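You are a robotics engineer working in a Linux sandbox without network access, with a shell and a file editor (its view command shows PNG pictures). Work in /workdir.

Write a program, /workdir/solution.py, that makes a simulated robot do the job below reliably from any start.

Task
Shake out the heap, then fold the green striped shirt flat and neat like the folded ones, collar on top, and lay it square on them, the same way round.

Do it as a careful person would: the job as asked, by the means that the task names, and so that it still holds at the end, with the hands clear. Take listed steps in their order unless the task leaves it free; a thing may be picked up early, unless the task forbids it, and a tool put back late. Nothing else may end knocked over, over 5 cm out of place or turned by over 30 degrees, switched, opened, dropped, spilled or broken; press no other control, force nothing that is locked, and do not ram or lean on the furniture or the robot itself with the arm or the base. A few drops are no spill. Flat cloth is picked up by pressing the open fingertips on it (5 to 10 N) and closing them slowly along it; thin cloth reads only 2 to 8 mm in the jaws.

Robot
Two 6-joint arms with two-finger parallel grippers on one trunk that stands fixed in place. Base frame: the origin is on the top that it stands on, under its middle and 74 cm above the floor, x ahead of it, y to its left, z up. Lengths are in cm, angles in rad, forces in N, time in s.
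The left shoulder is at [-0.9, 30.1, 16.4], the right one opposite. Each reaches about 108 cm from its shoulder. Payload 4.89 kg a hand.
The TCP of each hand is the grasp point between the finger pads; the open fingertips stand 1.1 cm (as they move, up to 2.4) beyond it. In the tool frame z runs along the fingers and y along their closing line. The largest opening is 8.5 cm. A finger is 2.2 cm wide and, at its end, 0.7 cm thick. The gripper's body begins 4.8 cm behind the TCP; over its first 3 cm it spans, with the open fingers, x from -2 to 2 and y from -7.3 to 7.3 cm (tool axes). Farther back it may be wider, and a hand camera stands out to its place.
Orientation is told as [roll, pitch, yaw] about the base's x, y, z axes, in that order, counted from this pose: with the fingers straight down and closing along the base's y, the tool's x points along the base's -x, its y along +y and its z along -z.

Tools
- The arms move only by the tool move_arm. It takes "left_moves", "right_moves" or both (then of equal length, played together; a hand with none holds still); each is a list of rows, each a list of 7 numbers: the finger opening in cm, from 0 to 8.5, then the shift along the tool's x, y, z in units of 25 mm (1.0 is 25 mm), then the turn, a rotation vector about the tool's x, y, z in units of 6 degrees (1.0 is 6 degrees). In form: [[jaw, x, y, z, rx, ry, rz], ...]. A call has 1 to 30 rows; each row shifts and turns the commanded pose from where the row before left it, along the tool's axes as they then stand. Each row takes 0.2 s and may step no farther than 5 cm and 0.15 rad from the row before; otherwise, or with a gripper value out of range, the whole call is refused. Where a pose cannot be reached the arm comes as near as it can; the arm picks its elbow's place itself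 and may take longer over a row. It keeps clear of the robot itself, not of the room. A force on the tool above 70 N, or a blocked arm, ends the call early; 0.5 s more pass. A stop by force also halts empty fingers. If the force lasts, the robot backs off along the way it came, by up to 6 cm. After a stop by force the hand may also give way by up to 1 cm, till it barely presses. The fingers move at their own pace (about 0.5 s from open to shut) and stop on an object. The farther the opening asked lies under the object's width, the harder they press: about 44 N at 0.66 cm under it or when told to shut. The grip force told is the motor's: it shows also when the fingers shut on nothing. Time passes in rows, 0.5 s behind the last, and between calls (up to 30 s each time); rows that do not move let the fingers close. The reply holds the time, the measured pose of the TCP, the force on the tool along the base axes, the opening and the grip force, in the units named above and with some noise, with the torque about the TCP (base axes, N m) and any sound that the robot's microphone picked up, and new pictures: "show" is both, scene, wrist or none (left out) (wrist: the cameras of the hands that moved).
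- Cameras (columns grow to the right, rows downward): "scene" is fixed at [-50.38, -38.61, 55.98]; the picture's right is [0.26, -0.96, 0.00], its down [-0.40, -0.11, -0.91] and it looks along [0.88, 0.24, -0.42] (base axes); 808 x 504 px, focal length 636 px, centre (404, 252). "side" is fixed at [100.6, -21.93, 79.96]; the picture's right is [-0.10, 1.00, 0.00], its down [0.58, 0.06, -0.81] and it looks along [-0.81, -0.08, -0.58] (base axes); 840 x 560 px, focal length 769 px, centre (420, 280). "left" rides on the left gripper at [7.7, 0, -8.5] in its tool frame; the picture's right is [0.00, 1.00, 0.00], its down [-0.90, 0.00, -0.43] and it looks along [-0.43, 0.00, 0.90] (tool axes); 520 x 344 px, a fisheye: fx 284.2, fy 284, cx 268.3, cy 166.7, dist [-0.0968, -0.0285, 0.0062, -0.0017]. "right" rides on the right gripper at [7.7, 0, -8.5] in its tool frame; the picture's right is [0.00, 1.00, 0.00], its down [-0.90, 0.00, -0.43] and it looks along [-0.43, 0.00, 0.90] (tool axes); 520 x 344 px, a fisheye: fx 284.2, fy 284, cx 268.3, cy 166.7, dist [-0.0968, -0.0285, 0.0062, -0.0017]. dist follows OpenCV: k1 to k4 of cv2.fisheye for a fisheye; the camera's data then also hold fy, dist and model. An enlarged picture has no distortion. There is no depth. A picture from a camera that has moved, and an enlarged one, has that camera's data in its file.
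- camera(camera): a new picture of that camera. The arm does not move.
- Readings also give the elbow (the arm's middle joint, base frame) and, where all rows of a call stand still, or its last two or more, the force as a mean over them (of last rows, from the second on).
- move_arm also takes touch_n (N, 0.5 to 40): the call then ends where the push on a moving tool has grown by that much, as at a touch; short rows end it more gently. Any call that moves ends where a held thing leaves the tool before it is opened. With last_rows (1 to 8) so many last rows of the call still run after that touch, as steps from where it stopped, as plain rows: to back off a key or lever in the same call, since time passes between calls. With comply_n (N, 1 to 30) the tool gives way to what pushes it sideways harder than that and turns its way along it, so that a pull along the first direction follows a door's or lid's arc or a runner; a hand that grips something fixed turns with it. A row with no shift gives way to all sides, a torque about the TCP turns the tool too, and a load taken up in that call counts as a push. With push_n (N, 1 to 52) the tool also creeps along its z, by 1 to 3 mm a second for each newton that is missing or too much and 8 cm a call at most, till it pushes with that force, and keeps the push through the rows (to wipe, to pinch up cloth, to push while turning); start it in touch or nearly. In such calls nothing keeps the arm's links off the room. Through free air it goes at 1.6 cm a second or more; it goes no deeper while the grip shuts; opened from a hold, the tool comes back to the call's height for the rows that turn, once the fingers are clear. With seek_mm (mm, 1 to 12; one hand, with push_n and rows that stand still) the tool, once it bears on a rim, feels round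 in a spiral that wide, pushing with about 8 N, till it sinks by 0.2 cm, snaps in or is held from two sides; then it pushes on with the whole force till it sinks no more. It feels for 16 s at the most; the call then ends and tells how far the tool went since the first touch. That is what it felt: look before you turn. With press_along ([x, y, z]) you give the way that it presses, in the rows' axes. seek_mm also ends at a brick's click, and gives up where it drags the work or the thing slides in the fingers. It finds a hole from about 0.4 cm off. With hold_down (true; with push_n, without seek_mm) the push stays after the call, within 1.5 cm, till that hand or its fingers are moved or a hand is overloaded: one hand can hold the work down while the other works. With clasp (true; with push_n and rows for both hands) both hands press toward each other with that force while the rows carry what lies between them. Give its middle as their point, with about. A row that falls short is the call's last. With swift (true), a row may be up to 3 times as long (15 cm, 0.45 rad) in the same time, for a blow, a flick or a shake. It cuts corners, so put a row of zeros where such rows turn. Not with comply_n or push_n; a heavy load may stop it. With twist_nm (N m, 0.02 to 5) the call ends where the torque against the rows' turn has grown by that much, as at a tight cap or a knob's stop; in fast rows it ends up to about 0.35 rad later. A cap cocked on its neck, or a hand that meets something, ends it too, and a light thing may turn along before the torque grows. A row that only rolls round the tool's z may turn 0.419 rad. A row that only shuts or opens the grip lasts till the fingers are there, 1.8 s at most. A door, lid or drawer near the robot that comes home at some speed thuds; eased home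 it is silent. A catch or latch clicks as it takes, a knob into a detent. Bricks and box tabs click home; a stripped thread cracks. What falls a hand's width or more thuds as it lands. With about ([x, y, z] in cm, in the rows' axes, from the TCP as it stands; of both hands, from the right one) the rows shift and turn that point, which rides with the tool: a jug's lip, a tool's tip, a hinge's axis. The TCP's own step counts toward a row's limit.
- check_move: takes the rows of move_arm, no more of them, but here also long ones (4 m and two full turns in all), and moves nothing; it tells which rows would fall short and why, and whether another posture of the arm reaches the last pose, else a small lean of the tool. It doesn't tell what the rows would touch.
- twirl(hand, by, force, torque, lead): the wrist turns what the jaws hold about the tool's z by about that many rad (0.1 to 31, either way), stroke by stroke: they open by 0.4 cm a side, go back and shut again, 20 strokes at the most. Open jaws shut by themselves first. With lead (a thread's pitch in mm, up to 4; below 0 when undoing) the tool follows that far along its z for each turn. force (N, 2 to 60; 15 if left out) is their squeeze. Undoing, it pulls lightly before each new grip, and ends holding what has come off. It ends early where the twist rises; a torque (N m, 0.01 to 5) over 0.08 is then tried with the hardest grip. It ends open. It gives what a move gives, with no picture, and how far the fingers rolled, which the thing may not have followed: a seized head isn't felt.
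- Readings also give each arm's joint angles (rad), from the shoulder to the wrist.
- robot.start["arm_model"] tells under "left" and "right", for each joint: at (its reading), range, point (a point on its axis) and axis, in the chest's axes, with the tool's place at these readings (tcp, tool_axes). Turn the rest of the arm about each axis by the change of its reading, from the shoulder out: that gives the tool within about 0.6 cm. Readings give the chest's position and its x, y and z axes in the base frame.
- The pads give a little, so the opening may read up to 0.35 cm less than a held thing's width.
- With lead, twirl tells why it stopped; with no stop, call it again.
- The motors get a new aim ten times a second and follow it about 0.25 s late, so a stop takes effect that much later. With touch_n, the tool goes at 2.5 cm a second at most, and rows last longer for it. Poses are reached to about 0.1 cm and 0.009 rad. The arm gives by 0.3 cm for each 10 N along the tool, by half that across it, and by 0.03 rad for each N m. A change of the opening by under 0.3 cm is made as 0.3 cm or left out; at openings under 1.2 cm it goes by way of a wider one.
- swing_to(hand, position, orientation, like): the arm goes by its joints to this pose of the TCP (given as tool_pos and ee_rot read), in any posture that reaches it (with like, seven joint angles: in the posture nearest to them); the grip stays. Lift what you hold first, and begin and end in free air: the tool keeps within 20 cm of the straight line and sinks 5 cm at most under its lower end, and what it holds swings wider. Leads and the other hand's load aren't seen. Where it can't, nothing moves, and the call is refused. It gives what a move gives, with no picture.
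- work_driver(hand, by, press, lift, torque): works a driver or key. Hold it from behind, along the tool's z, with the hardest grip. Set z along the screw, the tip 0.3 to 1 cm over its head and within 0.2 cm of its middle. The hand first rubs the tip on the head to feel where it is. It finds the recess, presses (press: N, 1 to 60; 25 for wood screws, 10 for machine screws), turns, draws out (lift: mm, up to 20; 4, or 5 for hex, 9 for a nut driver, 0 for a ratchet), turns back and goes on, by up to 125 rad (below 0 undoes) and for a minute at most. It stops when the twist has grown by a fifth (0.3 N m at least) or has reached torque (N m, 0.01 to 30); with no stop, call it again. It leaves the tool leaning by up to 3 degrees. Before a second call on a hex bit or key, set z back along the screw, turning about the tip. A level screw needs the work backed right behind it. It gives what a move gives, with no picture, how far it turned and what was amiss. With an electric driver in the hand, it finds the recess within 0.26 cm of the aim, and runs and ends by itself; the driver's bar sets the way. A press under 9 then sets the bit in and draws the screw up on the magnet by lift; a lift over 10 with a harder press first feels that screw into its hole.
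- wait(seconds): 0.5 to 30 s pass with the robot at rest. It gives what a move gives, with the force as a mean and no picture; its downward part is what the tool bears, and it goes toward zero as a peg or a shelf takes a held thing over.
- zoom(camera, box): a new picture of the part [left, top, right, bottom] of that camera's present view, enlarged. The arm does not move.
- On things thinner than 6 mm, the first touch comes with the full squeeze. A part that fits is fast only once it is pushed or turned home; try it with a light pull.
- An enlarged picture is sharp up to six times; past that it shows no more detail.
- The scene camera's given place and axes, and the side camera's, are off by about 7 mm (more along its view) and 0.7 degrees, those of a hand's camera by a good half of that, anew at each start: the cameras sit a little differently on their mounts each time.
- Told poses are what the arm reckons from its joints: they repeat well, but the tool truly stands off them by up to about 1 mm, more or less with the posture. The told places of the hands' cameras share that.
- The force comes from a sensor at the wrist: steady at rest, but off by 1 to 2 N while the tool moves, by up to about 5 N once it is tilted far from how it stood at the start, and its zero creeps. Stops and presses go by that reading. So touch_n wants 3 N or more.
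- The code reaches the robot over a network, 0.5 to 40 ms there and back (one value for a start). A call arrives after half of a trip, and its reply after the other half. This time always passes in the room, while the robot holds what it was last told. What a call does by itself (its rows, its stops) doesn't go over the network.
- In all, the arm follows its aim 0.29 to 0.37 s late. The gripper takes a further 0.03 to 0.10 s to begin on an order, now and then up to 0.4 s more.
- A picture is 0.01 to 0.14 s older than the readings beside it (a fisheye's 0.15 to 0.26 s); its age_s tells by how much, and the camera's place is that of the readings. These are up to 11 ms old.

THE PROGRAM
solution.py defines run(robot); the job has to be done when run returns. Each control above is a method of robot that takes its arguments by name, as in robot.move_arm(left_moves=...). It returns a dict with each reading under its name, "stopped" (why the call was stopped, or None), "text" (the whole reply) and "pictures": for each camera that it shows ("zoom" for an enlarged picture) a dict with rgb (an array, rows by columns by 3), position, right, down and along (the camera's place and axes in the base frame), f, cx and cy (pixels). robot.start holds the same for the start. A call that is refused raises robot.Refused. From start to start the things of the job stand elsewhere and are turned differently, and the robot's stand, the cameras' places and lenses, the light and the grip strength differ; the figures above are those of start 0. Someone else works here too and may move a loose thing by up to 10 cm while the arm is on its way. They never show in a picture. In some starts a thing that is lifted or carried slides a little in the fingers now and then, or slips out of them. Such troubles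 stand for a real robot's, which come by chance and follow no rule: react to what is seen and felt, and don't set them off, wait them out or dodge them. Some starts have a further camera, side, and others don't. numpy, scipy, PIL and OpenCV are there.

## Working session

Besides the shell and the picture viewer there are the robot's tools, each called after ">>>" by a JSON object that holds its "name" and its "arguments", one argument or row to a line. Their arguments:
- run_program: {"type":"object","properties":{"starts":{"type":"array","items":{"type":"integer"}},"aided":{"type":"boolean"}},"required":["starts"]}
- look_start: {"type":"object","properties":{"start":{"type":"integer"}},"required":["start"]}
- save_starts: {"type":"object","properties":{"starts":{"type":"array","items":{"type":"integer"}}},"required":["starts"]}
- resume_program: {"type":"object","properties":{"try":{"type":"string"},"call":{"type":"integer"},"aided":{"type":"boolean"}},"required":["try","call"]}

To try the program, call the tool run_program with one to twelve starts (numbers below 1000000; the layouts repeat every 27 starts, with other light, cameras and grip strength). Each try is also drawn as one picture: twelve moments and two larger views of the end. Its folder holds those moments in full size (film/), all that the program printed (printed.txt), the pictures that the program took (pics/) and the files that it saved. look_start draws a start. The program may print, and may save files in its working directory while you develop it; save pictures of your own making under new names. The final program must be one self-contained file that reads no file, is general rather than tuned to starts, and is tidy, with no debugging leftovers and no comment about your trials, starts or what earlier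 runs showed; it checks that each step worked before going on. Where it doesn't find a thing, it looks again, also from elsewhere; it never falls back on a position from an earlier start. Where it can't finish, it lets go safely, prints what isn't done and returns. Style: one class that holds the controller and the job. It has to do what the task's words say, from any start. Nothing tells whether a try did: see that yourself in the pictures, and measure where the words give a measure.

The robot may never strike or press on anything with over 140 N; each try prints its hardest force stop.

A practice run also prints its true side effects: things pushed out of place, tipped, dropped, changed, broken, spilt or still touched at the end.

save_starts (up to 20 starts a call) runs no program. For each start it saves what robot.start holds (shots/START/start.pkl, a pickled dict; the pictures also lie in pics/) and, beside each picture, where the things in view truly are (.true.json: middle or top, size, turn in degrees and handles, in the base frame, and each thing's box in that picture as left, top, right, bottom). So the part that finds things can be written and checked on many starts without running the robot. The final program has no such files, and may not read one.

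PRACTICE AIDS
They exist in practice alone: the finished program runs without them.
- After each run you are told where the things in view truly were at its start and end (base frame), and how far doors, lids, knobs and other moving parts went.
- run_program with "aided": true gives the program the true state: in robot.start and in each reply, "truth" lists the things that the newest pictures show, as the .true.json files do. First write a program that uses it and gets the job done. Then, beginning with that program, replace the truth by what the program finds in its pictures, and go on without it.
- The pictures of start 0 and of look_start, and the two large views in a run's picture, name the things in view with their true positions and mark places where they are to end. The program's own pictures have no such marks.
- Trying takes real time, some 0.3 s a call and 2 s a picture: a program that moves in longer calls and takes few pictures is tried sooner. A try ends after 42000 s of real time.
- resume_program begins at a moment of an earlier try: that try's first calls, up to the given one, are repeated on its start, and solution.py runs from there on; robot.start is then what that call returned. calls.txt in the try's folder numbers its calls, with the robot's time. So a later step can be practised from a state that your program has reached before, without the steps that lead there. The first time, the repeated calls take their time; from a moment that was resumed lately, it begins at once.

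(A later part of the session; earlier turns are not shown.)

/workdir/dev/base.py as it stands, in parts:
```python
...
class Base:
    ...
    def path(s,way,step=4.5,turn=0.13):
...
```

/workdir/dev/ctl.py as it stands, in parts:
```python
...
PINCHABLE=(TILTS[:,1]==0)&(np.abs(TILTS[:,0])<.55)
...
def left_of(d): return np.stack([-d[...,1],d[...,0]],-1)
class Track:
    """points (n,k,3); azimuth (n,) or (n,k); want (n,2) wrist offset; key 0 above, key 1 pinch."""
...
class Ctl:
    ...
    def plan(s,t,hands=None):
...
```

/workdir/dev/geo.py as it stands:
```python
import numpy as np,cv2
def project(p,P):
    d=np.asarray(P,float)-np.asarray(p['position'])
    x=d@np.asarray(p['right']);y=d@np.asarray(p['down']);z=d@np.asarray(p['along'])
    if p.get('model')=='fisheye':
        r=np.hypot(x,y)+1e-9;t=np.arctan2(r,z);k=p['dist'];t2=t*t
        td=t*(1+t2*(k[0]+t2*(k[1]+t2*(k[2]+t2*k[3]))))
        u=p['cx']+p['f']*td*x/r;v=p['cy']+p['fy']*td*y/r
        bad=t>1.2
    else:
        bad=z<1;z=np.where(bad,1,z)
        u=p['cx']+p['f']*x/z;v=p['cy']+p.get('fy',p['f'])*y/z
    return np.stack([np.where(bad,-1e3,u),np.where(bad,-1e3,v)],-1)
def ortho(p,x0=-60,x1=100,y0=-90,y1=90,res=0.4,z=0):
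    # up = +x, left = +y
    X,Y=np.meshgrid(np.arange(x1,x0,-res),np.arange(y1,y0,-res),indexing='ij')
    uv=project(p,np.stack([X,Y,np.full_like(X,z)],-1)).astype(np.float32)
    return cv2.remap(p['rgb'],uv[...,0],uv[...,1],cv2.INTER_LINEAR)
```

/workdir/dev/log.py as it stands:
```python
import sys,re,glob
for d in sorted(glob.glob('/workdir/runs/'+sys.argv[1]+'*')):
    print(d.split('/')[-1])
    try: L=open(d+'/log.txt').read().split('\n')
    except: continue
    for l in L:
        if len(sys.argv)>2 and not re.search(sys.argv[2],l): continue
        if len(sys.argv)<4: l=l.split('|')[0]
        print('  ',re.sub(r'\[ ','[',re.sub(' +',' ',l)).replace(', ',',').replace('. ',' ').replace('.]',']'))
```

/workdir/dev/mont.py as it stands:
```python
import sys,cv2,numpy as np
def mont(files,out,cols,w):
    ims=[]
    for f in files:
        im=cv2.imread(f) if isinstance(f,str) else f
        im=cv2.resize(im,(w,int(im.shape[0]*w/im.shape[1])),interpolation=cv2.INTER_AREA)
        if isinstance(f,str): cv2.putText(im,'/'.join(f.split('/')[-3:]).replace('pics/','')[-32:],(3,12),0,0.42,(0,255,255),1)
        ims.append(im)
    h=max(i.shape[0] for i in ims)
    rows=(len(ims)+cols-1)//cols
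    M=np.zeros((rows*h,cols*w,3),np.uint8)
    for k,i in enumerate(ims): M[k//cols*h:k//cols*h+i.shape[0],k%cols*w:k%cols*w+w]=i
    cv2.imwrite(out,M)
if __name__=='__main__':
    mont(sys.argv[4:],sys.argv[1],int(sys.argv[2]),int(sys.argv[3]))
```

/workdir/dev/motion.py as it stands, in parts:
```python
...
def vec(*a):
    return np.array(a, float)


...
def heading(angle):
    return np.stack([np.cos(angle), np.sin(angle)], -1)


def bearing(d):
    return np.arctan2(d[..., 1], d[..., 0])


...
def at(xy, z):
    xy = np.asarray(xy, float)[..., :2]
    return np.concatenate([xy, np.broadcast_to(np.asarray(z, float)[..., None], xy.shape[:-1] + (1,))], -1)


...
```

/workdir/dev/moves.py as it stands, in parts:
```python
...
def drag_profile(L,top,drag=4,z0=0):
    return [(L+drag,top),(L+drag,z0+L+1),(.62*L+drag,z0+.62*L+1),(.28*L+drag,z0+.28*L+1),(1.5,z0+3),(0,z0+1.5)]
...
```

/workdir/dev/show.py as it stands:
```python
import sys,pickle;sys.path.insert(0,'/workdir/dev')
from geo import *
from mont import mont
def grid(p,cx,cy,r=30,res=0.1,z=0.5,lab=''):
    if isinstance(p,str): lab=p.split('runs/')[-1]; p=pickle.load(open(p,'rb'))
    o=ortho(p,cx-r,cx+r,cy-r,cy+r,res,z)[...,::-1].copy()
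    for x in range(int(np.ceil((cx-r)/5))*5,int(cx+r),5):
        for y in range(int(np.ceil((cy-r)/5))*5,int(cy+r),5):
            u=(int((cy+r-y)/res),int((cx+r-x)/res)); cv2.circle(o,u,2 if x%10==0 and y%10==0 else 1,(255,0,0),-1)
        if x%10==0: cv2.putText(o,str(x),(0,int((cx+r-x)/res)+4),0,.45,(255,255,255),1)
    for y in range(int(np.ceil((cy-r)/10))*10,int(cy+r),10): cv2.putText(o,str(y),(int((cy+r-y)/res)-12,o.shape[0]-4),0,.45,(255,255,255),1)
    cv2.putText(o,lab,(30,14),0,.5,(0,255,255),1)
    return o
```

View /workdir/dev/m1.jpg

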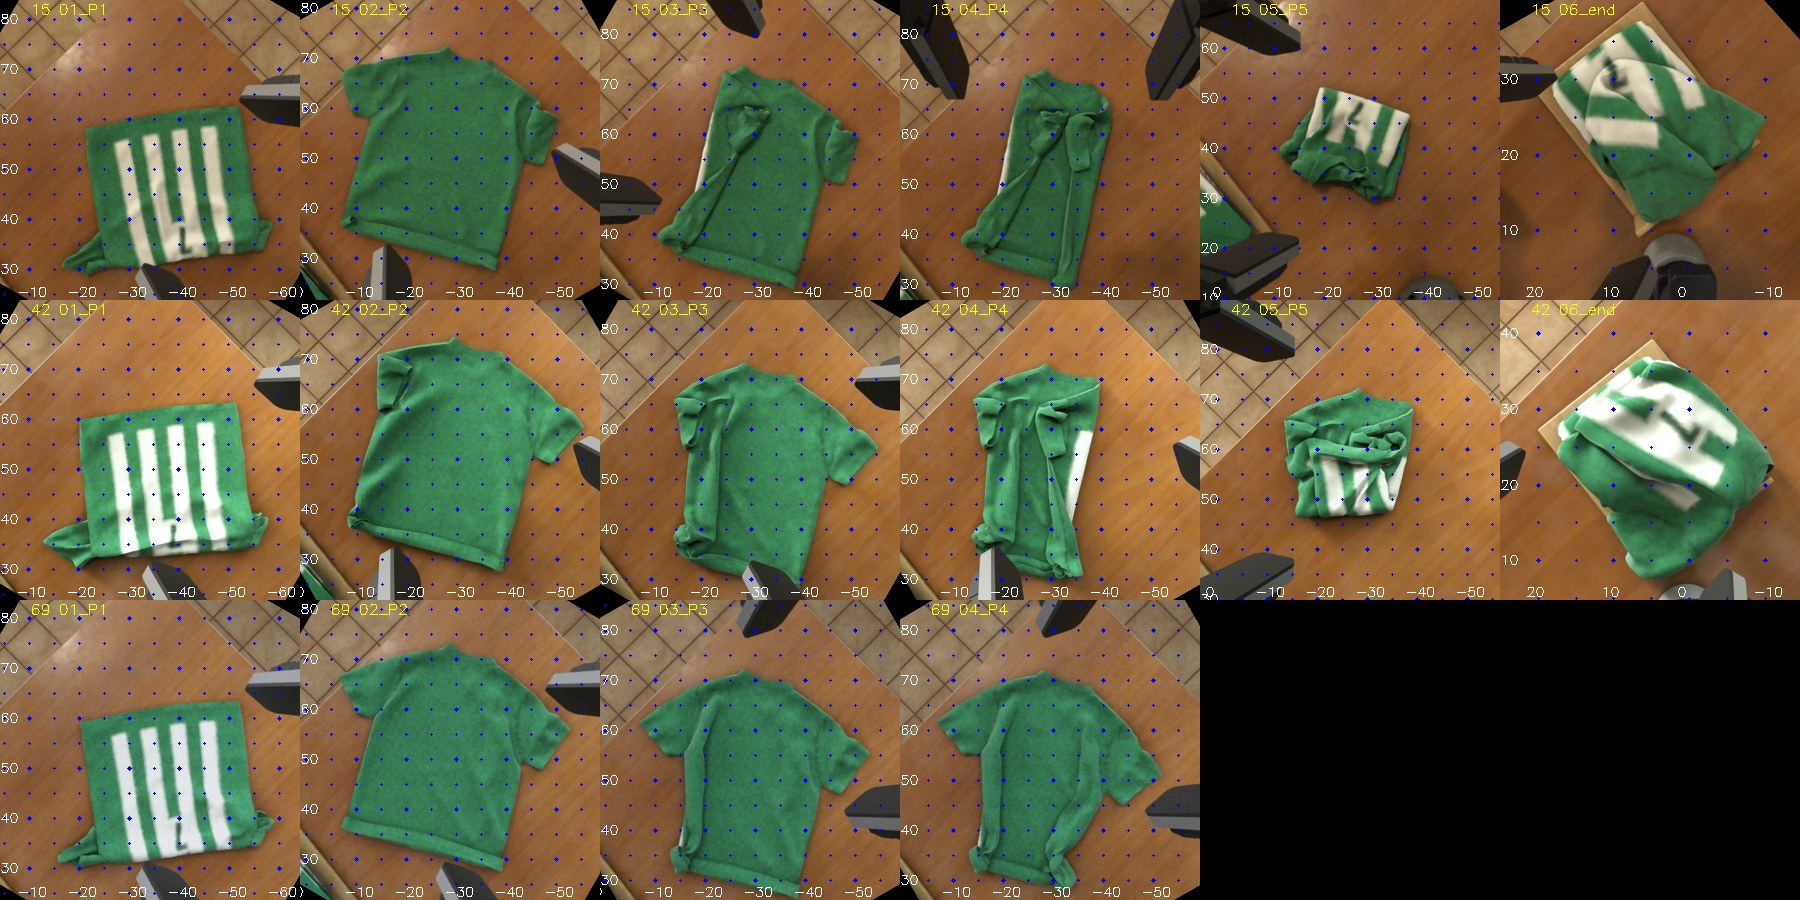

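View /workdir/dev/m2.jpg

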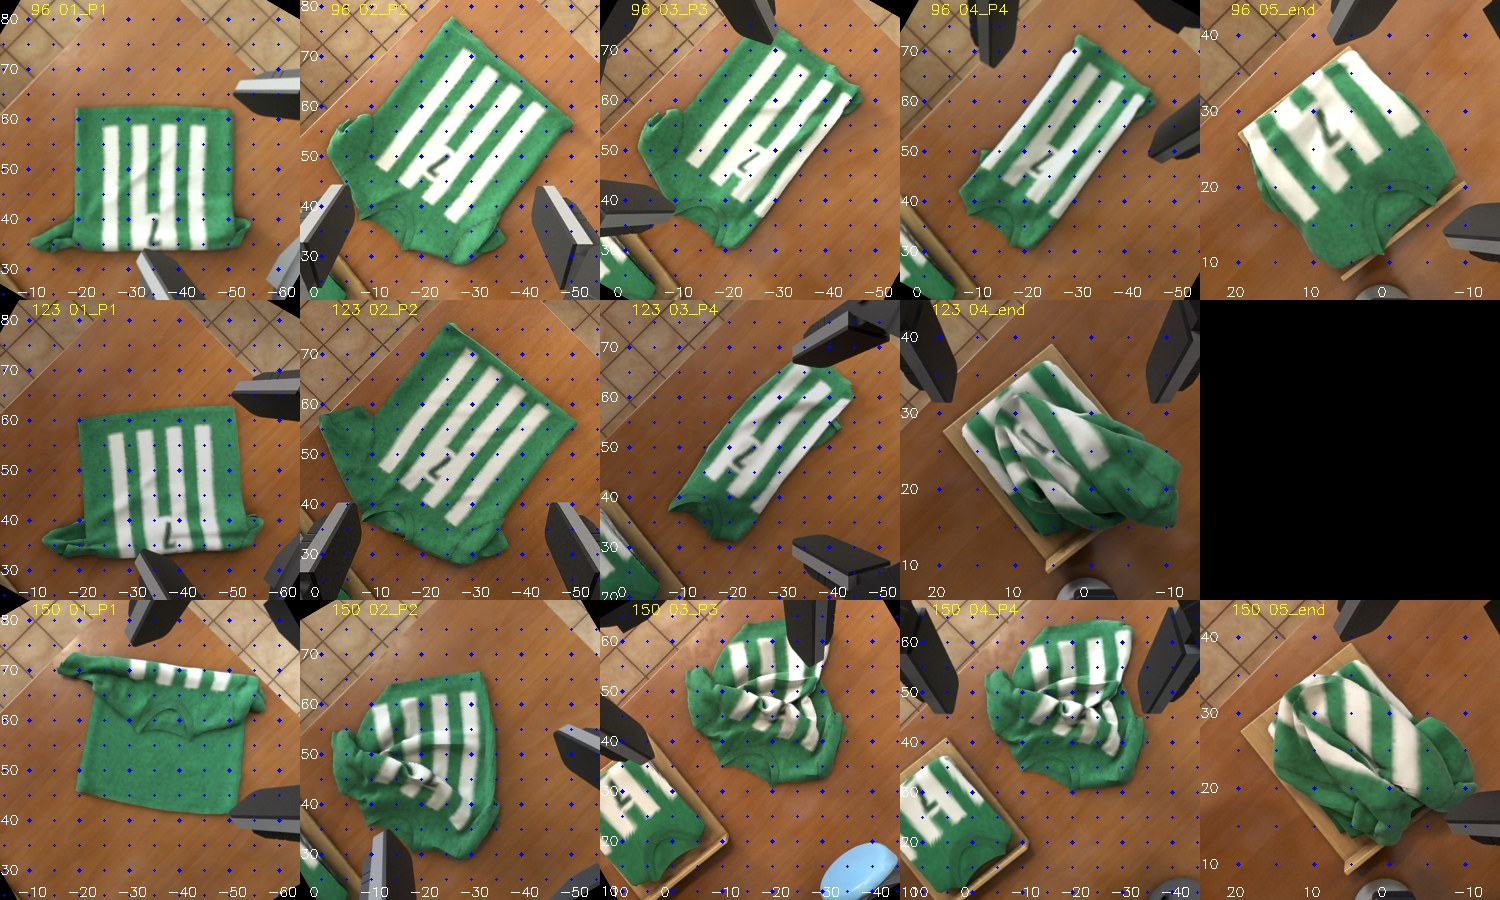

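```bash
cd /workdir; python3 - <<'E'
import sys,glob; sys.path.insert(0,'dev')
from show import *
d='runs/011_start96/'
ims=[grid(d+'02_P2.pkl',53,-26,27,.09,.3),grid(d+'04_P4.pkl',53,-26,27,.09,1),grid(d+'05_end.pkl',24,5,20,.09*20/27,6.5)]
k=min(i.shape[0] for i in ims); cv2.imwrite('dev/m1.jpg',np.hstack([i[:k] for i in ims]))
fs=sorted(glob.glob(d+'pics/*side.png')); print([f[-12:-9] for f in fs])
mont(fs[3:],'dev/m2.jpg',3,600)
E
python3 dev/log.py 011_start96 2>/dev/null | head -0; sed -e 's/| own.*open/ open/' runs/011_start96/log.txt | cut -c1-170 | tail -28
```

```text
['000', '009', '013', '023', '027', '038', '050', '061', '065']
[shut] t=7.3 r=701 l:[ 49.9 -22.7   2.8] w=0.63 g=8 F=[ 1 -1  5] r:[ 64.6 -30.8   3.1] w=0.49 g=26 F=[0 0 4]   open 0.19 top 10.2
[hang] t=14.0 r=1508 l:[ 68.  -14.7  46.7] w=0.56 g=5 F=[ 0 -3  0] r:[ 69.3 -53.4  47.1] w=0.45 g=24 F=[ 0  3 -1]   open 0.15 top 46.2
[laid] t=17.9 r=1758 l:[ 35.2 -14.6   4. ] w=0.56 g=5 F=[ 0 -3  0] r:[ 36.  -53.6   4. ] w=0.45 g=24 F=[0 4 0]   open 0.66 top 3.1
[look P1] t=22.7 r=1800   open 0.66 top 3.0
[P2 cost 1.8 cpu 0.0 left 0 [0. 0.] [  0. -15.] right 0 [0. 0.] [ 0. 30.]] t=22.7 r=1800   open 0.66 top 3.0
[pressed] t=28.9 r=1841 l:[ 60.3 -21.9   2.6] w=3.04 g=0 F=[-1  1  5] r:[ 59.7 -49.    2.7] w=2.97 g=0 F=[-1  1  5]   open 0.66 top 3.0
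[shut] t=30.9 r=1899 l:[ 60.3 -21.8   2.7] w=0.45 g=11 F=[0 1 5] r:[ 59.7 -48.9   2.7] w=0.32 g=38 F=[0 2 4]   open 0.64 top 3.0
[hang] t=36.4 r=2145 l:[40.1  0.7 48.3] w=0.38 g=10 F=[ 0  0 -1] r:[ 23.2 -20.6  48.3] w=0.32 g=38 F=[0 2 0]   open 0.16 top 47.3
[laid] t=40.5 r=2351 l:[ 74.2 -25.7   3.7] w=0.38 g=9 F=[0 0 0] r:[ 58.5 -48.9   3.5] w=0.32 g=38 F=[-4  2 -2]   open 0.87 top 3.3
[look P2] t=45.2 r=2399   open 0.89 top 3.2
[frame [ 67.6 -38.6] [-0.78909067  0.61427674] top 41.42934986309994] t=45.2 r=2399   open 0.89 top 3.2
[tuck cost 5.2 cpu 0.0 right 0 [0. 0.] [ 15. -15.] left 0 [0. 0.] [ 0. 15.]] t=45.2 r=2399   open 0.89 top 3.2
[pressed] t=53.0 r=2481 l:[ 33.7 -23.6   2.6] w=2.97 g=0 F=[0 0 5] r:[ 59.8 -43.9   2.8] w=3.04 g=0 F=[-1  1  6]   open 0.89 top 3.2
[shut] t=54.5 r=2540 l:[ 34.5 -22.6   2.6] w=0.32 g=17 F=[-1 -1  4] r:[ 60.4 -43.    2.8] w=0.35 g=10 F=[-2  0  4]   open 0.85 top 3.3
[laid] t=58.7 r=2676 l:[ 33.4 -23.9   3.7] w=0.32 g=16 F=[ 0  0 -1] r:[ 59.8 -42.8   3.6] w=0.32 g=7 F=[1 1 3]   open 0.72 top 3.1
[look P3] t=64.7 r=2733   open 0.72 top 3.1
[tuck cost 0.3 cpu 0.0 right 0 [0. 0.] [ 0. 45.] left 0 [0. 0.] [ 0. 45.]] t=64.7 r=2733   open 0.72 top 3.1
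[pressed] t=73.2 r=2823 l:[44.7 -9.4  2.5] w=3.08 g=0 F=[-1  0  5] r:[ 70.8 -29.6   2.6] w=3.04 g=0 F=[-2  0  5]   open 0.72 top 3.1
[shut] t=74.7 r=2900 l:[ 44.  -10.3   2.6] w=0.35 g=11 F=[1 2 4] r:[ 70.1 -30.5   2.7] w=0.28 g=13 F=[0 3 6]   open 0.67 top 2.9
[laid] t=79.1 r=3170 l:[45.6 -8.3  3.1] w=0.32 g=10 F=[1 0 0] r:[ 71.6 -28.6   3. ] w=0.24 g=11 F=[-3  1  2]   open 0.53 top 2.9
[look P4] t=84.3 r=3218   open 0.53 top 2.9
[strip [ 51.42502793 -26.04944482] [-0.78909067  0.61427674] [40.58666711 18.63627756]] t=84.3 r=3218   open 0.53 top 2.9
[pile cost 1.6 cpu 0.1 right 0 [-15.   0.] [-15. -45.] left 0 [15.  0.] [  0. -30.]] t=84.3 r=3218   open 0.53 top 2.9
[pressed] t=91.5 r=3293 l:[ 57.7 -22.4   2.9] w=4.03 g=0 F=[1 0 2] r:[ 49.5 -33.    3. ] w=3.99 g=0 F=[0 1 1]   open 0.53 top 2.9
[shut] t=93.1 r=3363 l:[ 57.8 -22.2   3. ] w=0.59 g=4 F=[ 0 -2  4] r:[ 49.3 -33.1   3. ] w=0.73 g=4 F=[1 1 3]   open 0.5 top 3.0
[hang] t=98.2 r=3511 l:[10.7  1.4 33.4] w=0.32 g=38 F=[ 1  0 -1] r:[20.  -7.8 32.8] w=0.45 g=38 F=[-3  1 -1]   open 0.14 top 32.7
[laid] t=101.9 r=3630 l:[29.2 17.1  9. ] w=0.32 g=38 F=[1 0 0] r:[38.1  7.3  8.4] w=0.45 g=38 F=[-5  1  0]   open 0.34 top 9.4
[look end] t=107.6 r=3678   open 0.34 top 9.5
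```

View /workdir/dev/m1.jpg

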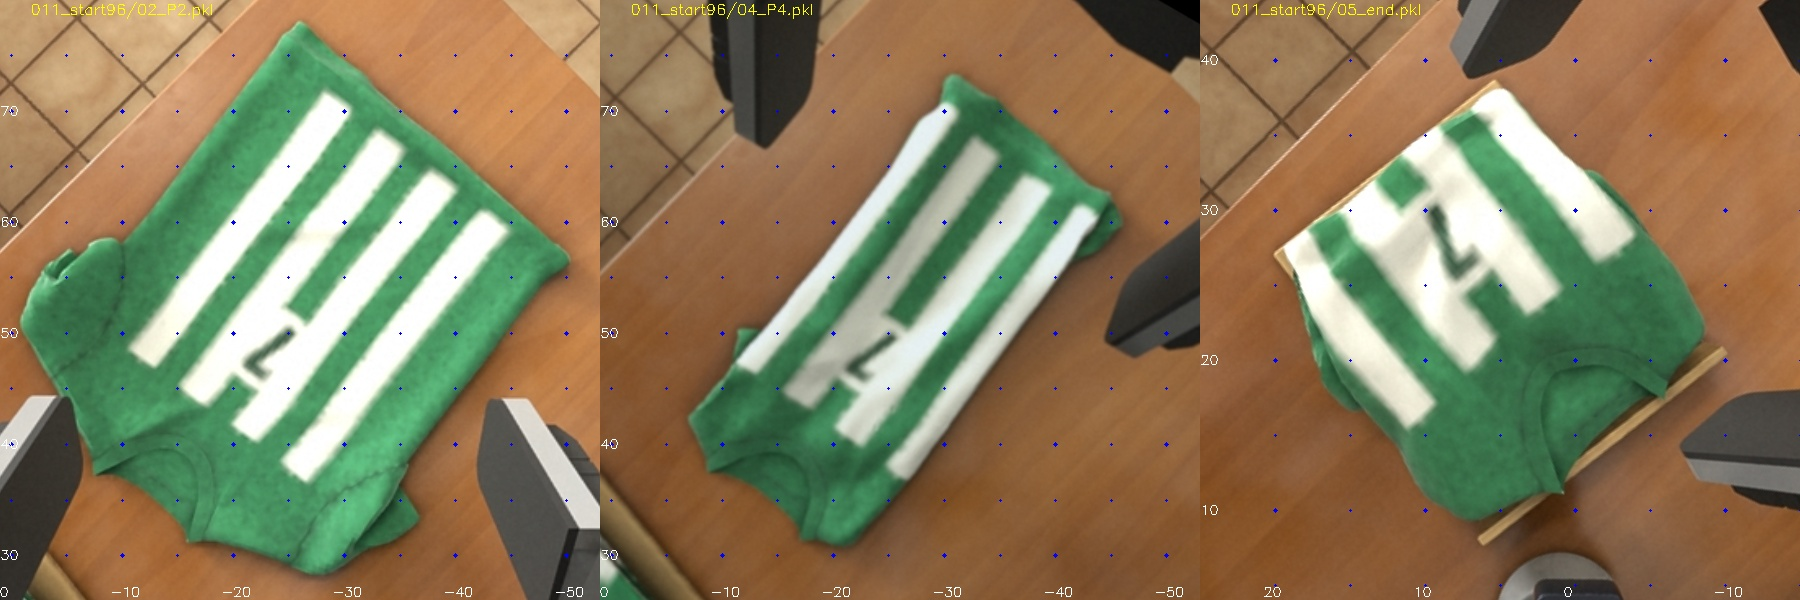

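View /workdir/dev/m2.jpg

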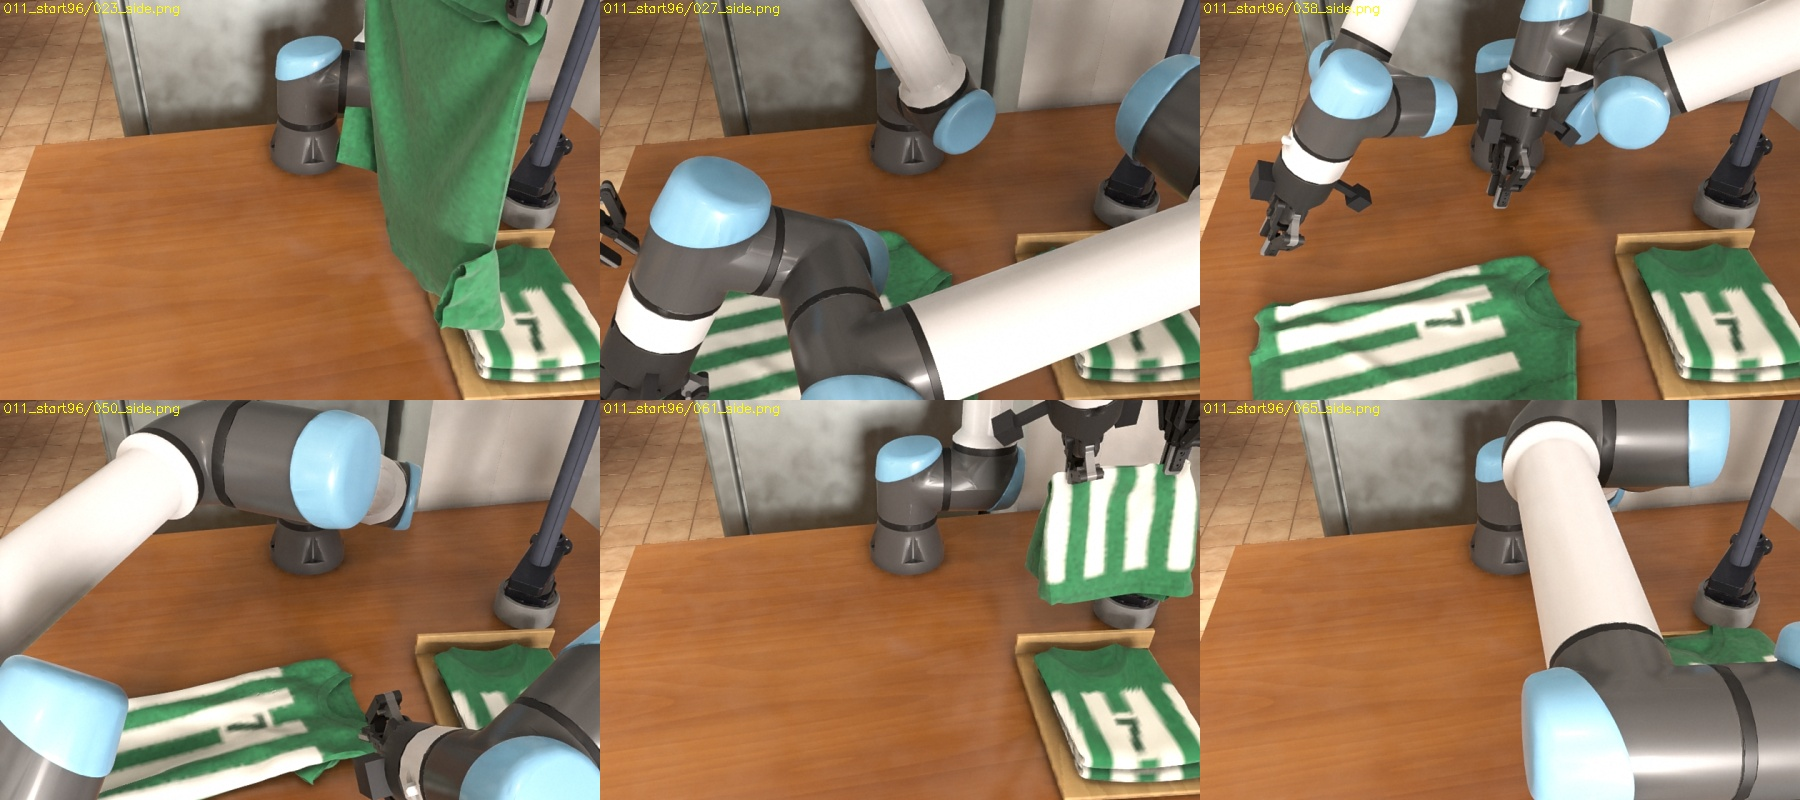

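```bash
cd /workdir; ls runs/011_start96/film; python3 - <<'E'
import cv2,glob,numpy as np
f=cv2.imread('runs/011_start96/film.png'); print(f.shape)
import sys; sys.path.insert(0,'dev')
from show import *
a=grid('runs/011_start69/02_P2.pkl',33,-22,19,.07,.3); b=grid('runs/011_start15/05_P5.pkl',42,-25,19,.07,2)
h=f.shape[0]; g=f[int(h*.55):]; g=cv2.resize(g,(a.shape[1]*2,int(g.shape[0]*a.shape[1]*2/g.shape[1])))
cv2.imwrite('dev/m1.jpg',np.vstack([np.hstack([a,b[:a.shape[0],:a.shape[1]]]),g]))
E
```

```text
00_0s.png
01_6s.png
02_18s.png
03_26s.png
04_42s.png
05_50s.png
06_65s.png
07_72s.png
08_84s.png
09_90s.png
10_104s.png
11_108s.png
(1000, 1280, 3)
```

View /workdir/dev/m1.jpg

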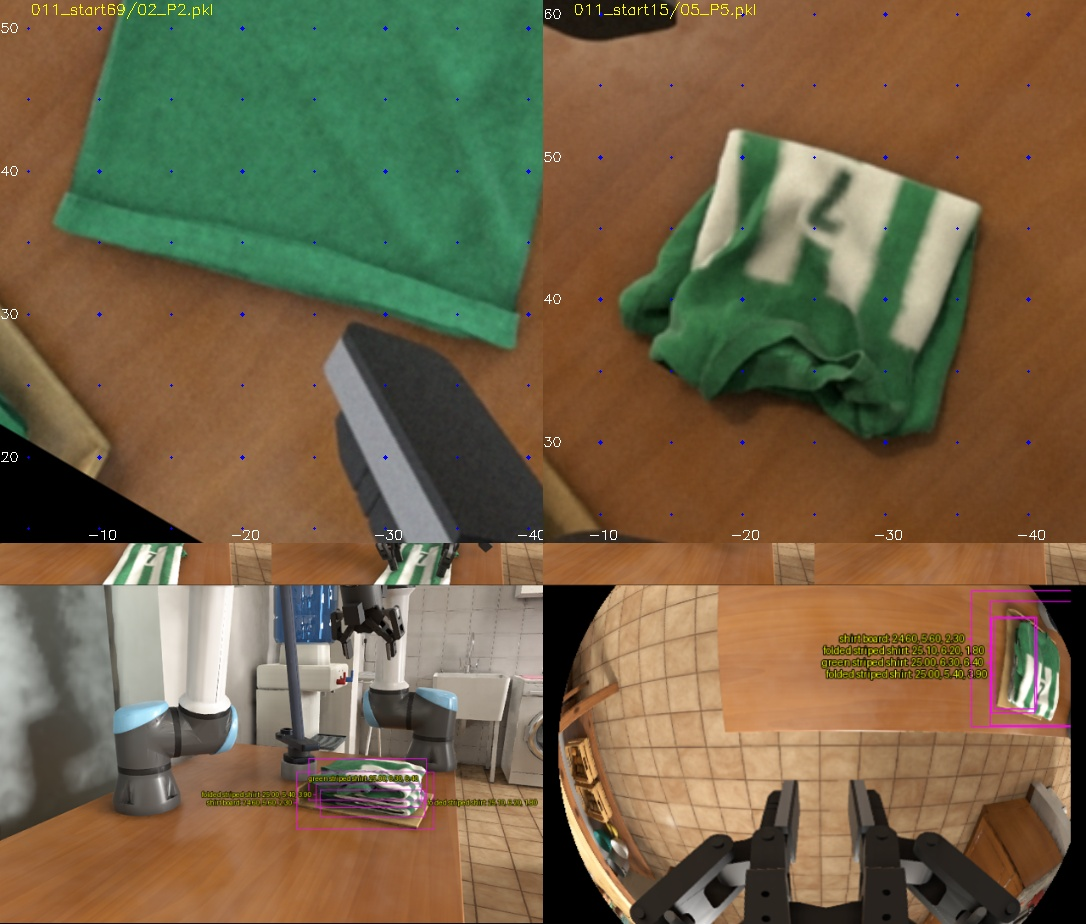

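```bash
cd /workdir; cat > /tmp/t.py <<'E'
import sys,glob,json; sys.path.insert(0,'/workdir/dev')
from moves import *
import ctl
out={}
for n in range(27):
    d=glob.glob(f'/workdir/runs/00[567]_start{n}')[0]; st=pickle.load(open(d+'/state.pkl','rb'))
    if n==0: print(type(st), list(st)[:8] if hasattr(st,'keys') else len(st))
    T=[]
    def walk(x):
        if isinstance(x,dict):
            if 'name' in x and 'centre' in x: T.append(x)
            else: [walk(v) for v in x.values()]
        elif isinstance(x,(list,tuple)): [walk(v) for v in x if isinstance(v,(dict,list,tuple))]
    walk(st)
    for f in glob.glob(f'/workdir/shots/{n}/pics/*.true.json'): walk(json.load(open(f)))
    p=[t for t in T if t['name'].startswith('folded') and t['centre'][2]>3]; h=[t for t in T if t['name'].startswith('green')][0]
    out[n]=dict(pile=(p[0]['centre'][:2],p[0]['yaw']) if p else None,heap=h)
json.dump(out,open('/workdir/dev/layouts.json','w'))
print({n:v['pile'] for n,v in out.items()})
E
python3 /tmp/t.py
```

```text
<class 'dict'> ['stopped', 'text', 'time_s', 'left_tool_pos', 'left_ee_rot', 'left_contact_force', 'left_wrist_torque', 'left_width']
{0: ([40.4, 11.9], 54.0), 1: None, 2: ([22.4, -19.5], -100.0), 3: None, 4: None, 5: ([19.3, 20.4], 105.0), 6: ([32.2, 24.4], 83.0), 7: ([44.5, 9.6], 69.0), 8: None, 9: None, 10: ([24.6, 13.2], 122.0), 11: ([29.9, 28.1], 86.0), 12: ([19.4, 18.8], 89.0), 13: ([22.0, -19.0], -95.0), 14: None, 15: ([25.0, 5.3], 130.0), 16: ([21.6, 8.5], 135.0), 17: ([24.2, -19.7], -111.0), 18: None, 19: ([22.4, 17.8], 66.0), 20: None, 21: None, 22: None, 23: ([29.5, 23.5], 93.0), 24: None, 25: ([16.6, 13.6], 140.0), 26: ([30.5, 25.3], 106.0)}
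```

```bash
cd /workdir; ls shots/18/pics shots/20/pics | tr '\n' ' '; python3 - <<'E'
import sys,glob,json; sys.path.insert(0,'dev')
from mont import mont
for n in (18,20):
    for f in glob.glob(f'shots/{n}/pics/*.true.json'): print(n,f[-20:],[(t['name'][:8],t['centre'],t.get('yaw')) for t in json.load(open(f))['things']])
mont([f for n in (18,20) for f in sorted(glob.glob(f'shots/{n}/pics/000_s*.png'))],'dev/m1.jpg',2,800)
E
grep -h truly runs/006_start18/printed.txt runs/006_start20/printed.txt | head -3 | cut -c1-500
```

```text
shots/18/pics: 000_left.json 000_left.png 000_left.true.json 000_right.json 000_right.png 000_right.true.json 000_scene.json 000_scene.png 000_scene.true.json 000_side.json 000_side.png 000_side.true.json  shots/20/pics: 000_left.json 000_left.png 000_left.true.json 000_right.json 000_right.png 000_right.true.json 000_scene.json 000_scene.png 000_scene.true.json 000_side.json 000_side.png 000_side.true.json 18 s/000_side.true.json [('green st', [20.8, -1.2, 3.2], None)]
18 /000_scene.true.json [('green st', [20.8, -1.2, 3.2], None)]
18 /000_right.true.json [('green st', [20.8, -1.2, 3.2], None)]
18 s/000_left.true.json [('green st', [20.8, -1.2, 3.2], None)]
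20 s/000_side.true.json [('green st', [26.6, -2.2, 3.2], None)]
20 /000_scene.true.json [('green st', [26.6, -2.2, 3.2], None)]
20 /000_right.true.json [('green st', [26.6, -2.2, 3.2], None)]
20 s/000_left.true.json [('green st', [26.6, -2.2, 3.2], None)]
```

View /workdir/dev/m1.jpg

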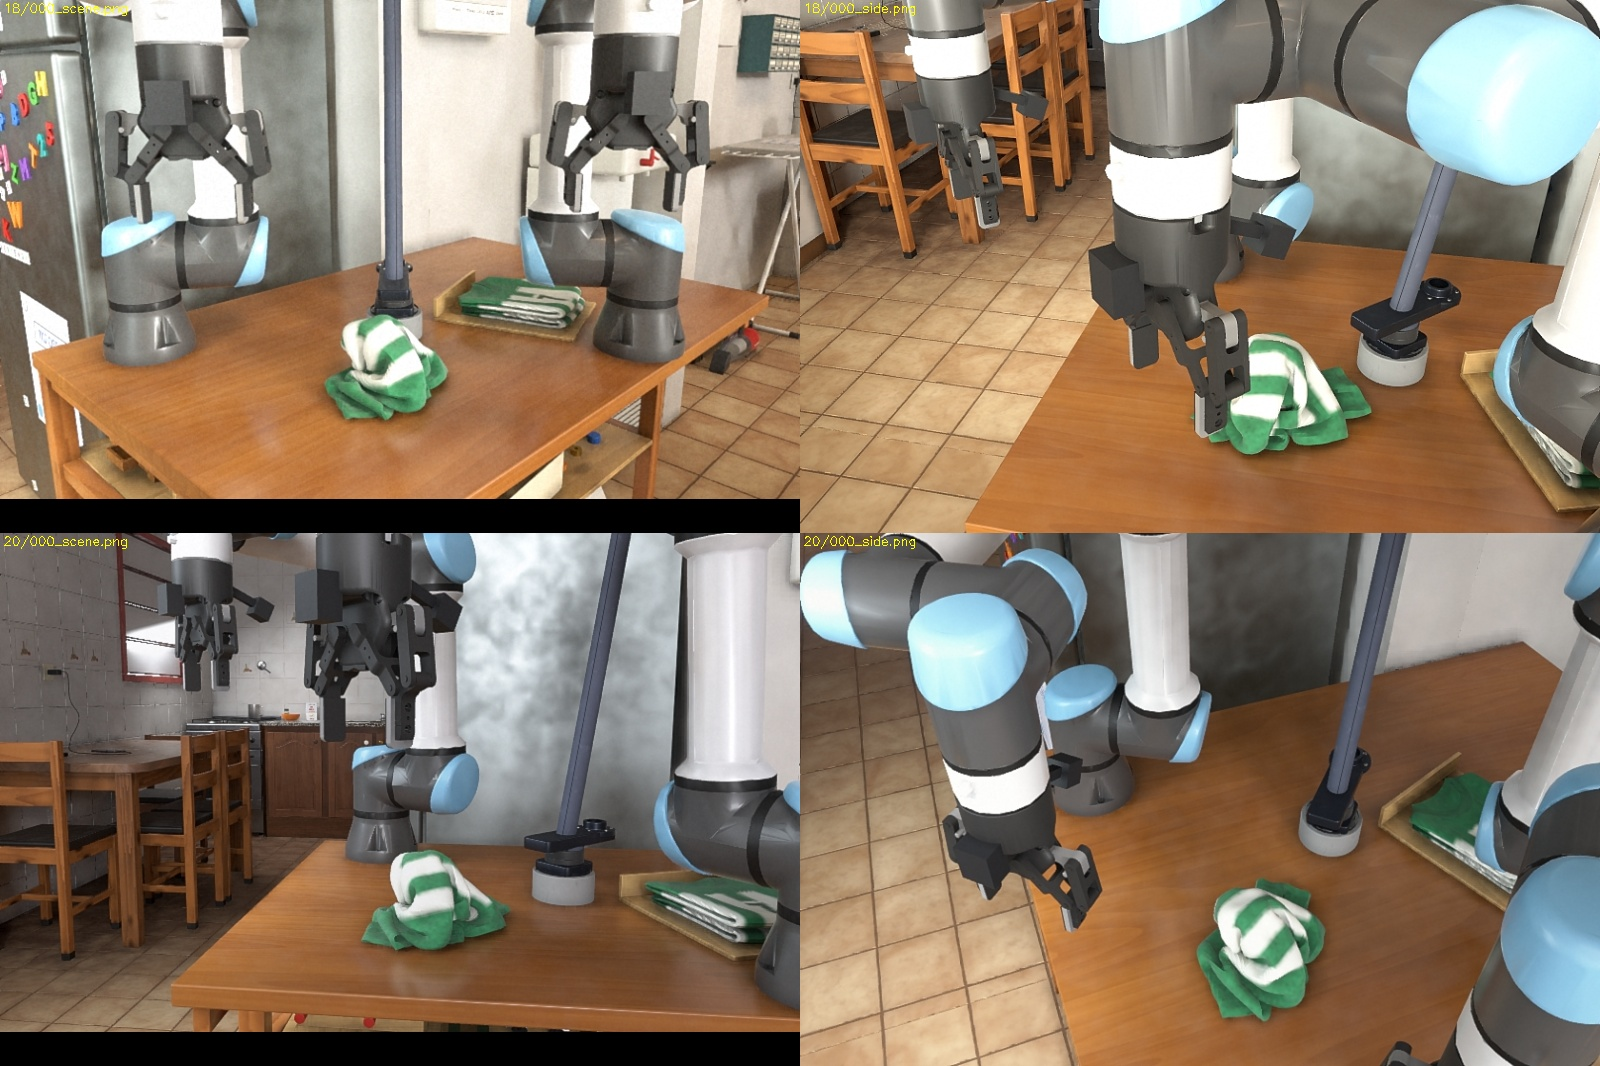

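```bash
cd /workdir; python3 - <<'E'
import sys,glob,pickle; sys.path.insert(0,'dev')
from show import *
ims=[grid(pickle.load(open(f'shots/{n}/start.pkl','rb'))['pictures'][c],-8,22,25,.12,5,lab=f'{n}{c}') for n,c in ((18,'scene'),(20,'side'),(20,'scene'))]
cv2.imwrite('dev/m1.jpg',np.hstack(ims))
E
cat > /tmp/t.py <<'E'
import sys,glob,json; sys.path.insert(0,'/workdir/dev')
from moves import *
import ctl
class R: start=pickle.load(open('/workdir/shots/15/start.pkl','rb'))
s=Ctl(R); L=json.load(open('/workdir/dev/layouts.json')); ctl.PINCHABLE[:]=True
P={n:v['pile'] for n,v in L.items() if v['pile']}; P['E']=([-12,26],135); P['E2']=([-8,24],135)
for n,(c,yaw) in P.items():
    pc=vec(*c); pn=heading(np.radians(yaw+90)); s.pile=(pc,pn); pb=left_of(pn); out=[]
    for w in (6.3,7.5):
        e=pc-pn*9.6; pr=[(23,31)]+drag_profile(21,31,2,5.3)
        pts=np.array([at([e+pb*w+b*pn,e-pb*w+b*pn],z) for b,z in pr])
        t=Track(pts,bearing(pn)); t.weight[1]=.25; p=s.plan(t)
        out.append('-' if p is None else f"{p[0]:.1f} "+' '.join(f"{h[0]}{o['tilt'][1]}{o['tilt'][-1]}" for h,o in p[1].items()))
    print(n,c,yaw,*out,sep=' | ')
E
python3 /tmp/t.py
```

```text
0 | [40.4, 11.9] | 54.0 | 0.6 r[-15.  15.][-30.  15.] l[  0. -15.][0. 0.] | 0.4 r[-15.  15.][-15.  15.] l[  0. -15.][  0. -15.]
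2 | [22.4, -19.5] | -100.0 | 1.2 l[-30.  15.][-45.  15.] r[ 0. 15.][-15.  30.] | 1.0 l[-30.   0.][-30.  15.] r[-15.   0.][-30. -15.]
5 | [19.3, 20.4] | 105.0 | 1.5 r[-45. -15.][-30. -15.] l[-30.  15.][-15.   0.] | 1.2 r[-30. -15.][-30. -15.] l[-30.  15.][-30.  15.]
6 | [32.2, 24.4] | 83.0 | 1.2 r[-30.  30.][-30.  15.] l[  0. -45.][  0. -15.] | 0.7 r[0. 0.][-15.   0.] l[  0. -45.][  0. -15.]
7 | [44.5, 9.6] | 69.0 | 0.5 r[-30.   0.][-30.   0.] l[0. 0.][0. 0.] | 0.3 r[-15. -15.][-15. -15.] l[0. 0.][0. 0.]
10 | [24.6, 13.2] | 122.0 | 0.8 r[-30. -15.][-30. -15.] l[-15.   0.][0. 0.] | 0.6 r[-30.   0.][-30.   0.] l[-15.   0.][-15.   0.]
11 | [29.9, 28.1] | 86.0 | 0.9 r[-15.  15.][-15.  15.] l[-15. -45.][  0. -15.] | 0.8 r[-15.   0.][-15.   0.] l[-15. -45.][  0. -15.]
12 | [19.4, 18.8] | 89.0 | 1.4 r[-45.   0.][-30.   0.] l[-30. -30.][  0. -15.] | 1.6 r[-45.  15.][-15.  15.] l[-30. -30.][-15. -15.]
13 | [22.0, -19.0] | -95.0 | 1.3 l[-30. -15.][-45.  30.] r[ 0. 15.][-15.  30.] | 1.0 l[-30.   0.][-30.  15.] r[-15.   0.][-30. -15.]
15 | [25.0, 5.3] | 130.0 | 0.6 r[-30. -15.][-30.   0.] l[0. 0.][0. 0.] | 0.2 r[-15. -15.][-15.   0.] l[0. 0.][0. 0.]
16 | [21.6, 8.5] | 135.0 | 0.6 r[-30. -15.][-30. -15.] l[0. 0.][ 0. 15.] | 0.5 r[-15.   0.][-30.   0.] l[0. 0.][-15.   0.]
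17 | [24.2, -19.7] | -111.0 | 0.9 l[-30. -15.][-15. -15.] r[ 0. 15.][-15.  30.] | 1.0 l[-30.   0.][-30.  15.] r[-15.   0.][-15.  30.]
19 | [22.4, 17.8] | 66.0 | 0.8 r[-15.   0.][-15.  15.] l[  0. -45.][  0. -15.] | 0.8 r[0. 0.][-15.   0.] l[  0. -45.][  0. -15.]
23 | [29.5, 23.5] | 93.0 | 1.4 r[-30.  30.][-30.  30.] l[-30. -30.][  0. -15.] | 1.0 r[-30.  15.][-15.  15.] l[-30. -30.][  0. -15.]
25 | [16.6, 13.6] | 140.0 | 0.8 r[-30.   0.][-15. -15.] l[0. 0.][-15.  15.] | 0.5 r[-15.   0.][-15. -15.] l[0. 0.][-15.  15.]
26 | [30.5, 25.3] | 106.0 | 1.6 r[-60. -15.][-30. -15.] l[-30. -30.][  0. -15.] | 0.9 r[-15.  15.][-15.   0.] l[-30. -30.][  0. -15.]
E | [-12, 26] | 135 | 1.2 r[-15. -45.][-15.   0.] l[15.  0.][15. 30.] | 1.1 r[-15. -45.][-30.   0.] l[0. 0.][ 0. 30.]
E2 | [-8, 24] | 135 | 1.1 r[-15. -45.][-15.   0.] l[0. 0.][30. 30.] | 1.0 r[-15. -30.][-15.   0.] l[ 0. 15.][15. 30.]
```

View /workdir/dev/m1.jpg

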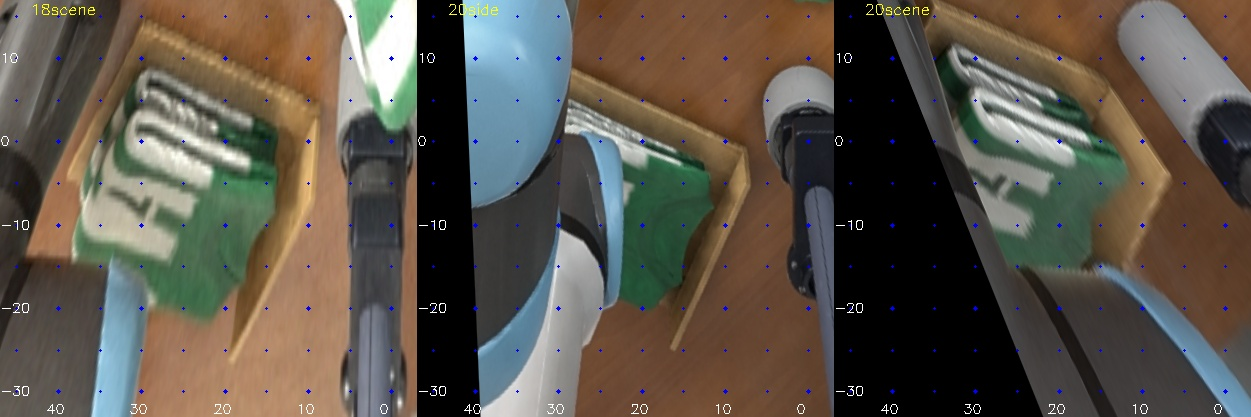

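```bash
cd /workdir; cat > /tmp/t.py <<'E'
import sys,pickle,glob; sys.path.insert(0,'/workdir/dev')
from geo import *
ims=[]
for n in (1,3,4,6,11,13,7,20,21,24):
    d=glob.glob(f'/workdir/runs/00[567]_start{n}')[0]
    row=[]
    for h in ('left','right'):
        p=pickle.load(open(d+f'/{h}_fish.pkl','rb')); o=ortho(p,-40,110,-90,90,.6,0).astype(float)+2
        g=np.log(o[...,0]/o[...,1]); b=np.log(o[...,1]/o[...,2])
        row.append(cv2.applyColorMap(np.clip((g+b)*140,0,255).astype(np.uint8),cv2.COLORMAP_TURBO))
    row.insert(0,o[...,::-1].clip(0,255).astype(np.uint8)); cv2.putText(row[0],str(n),(5,20),0,.7,(255,255,255),2); ims.append(np.hstack(row))
cv2.imwrite('/workdir/dev/m1.jpg',np.vstack([np.hstack(ims[i:i+2]) for i in range(0,10,2)]))
E
python3 /tmp/t.py
```

```text
(no output)
```

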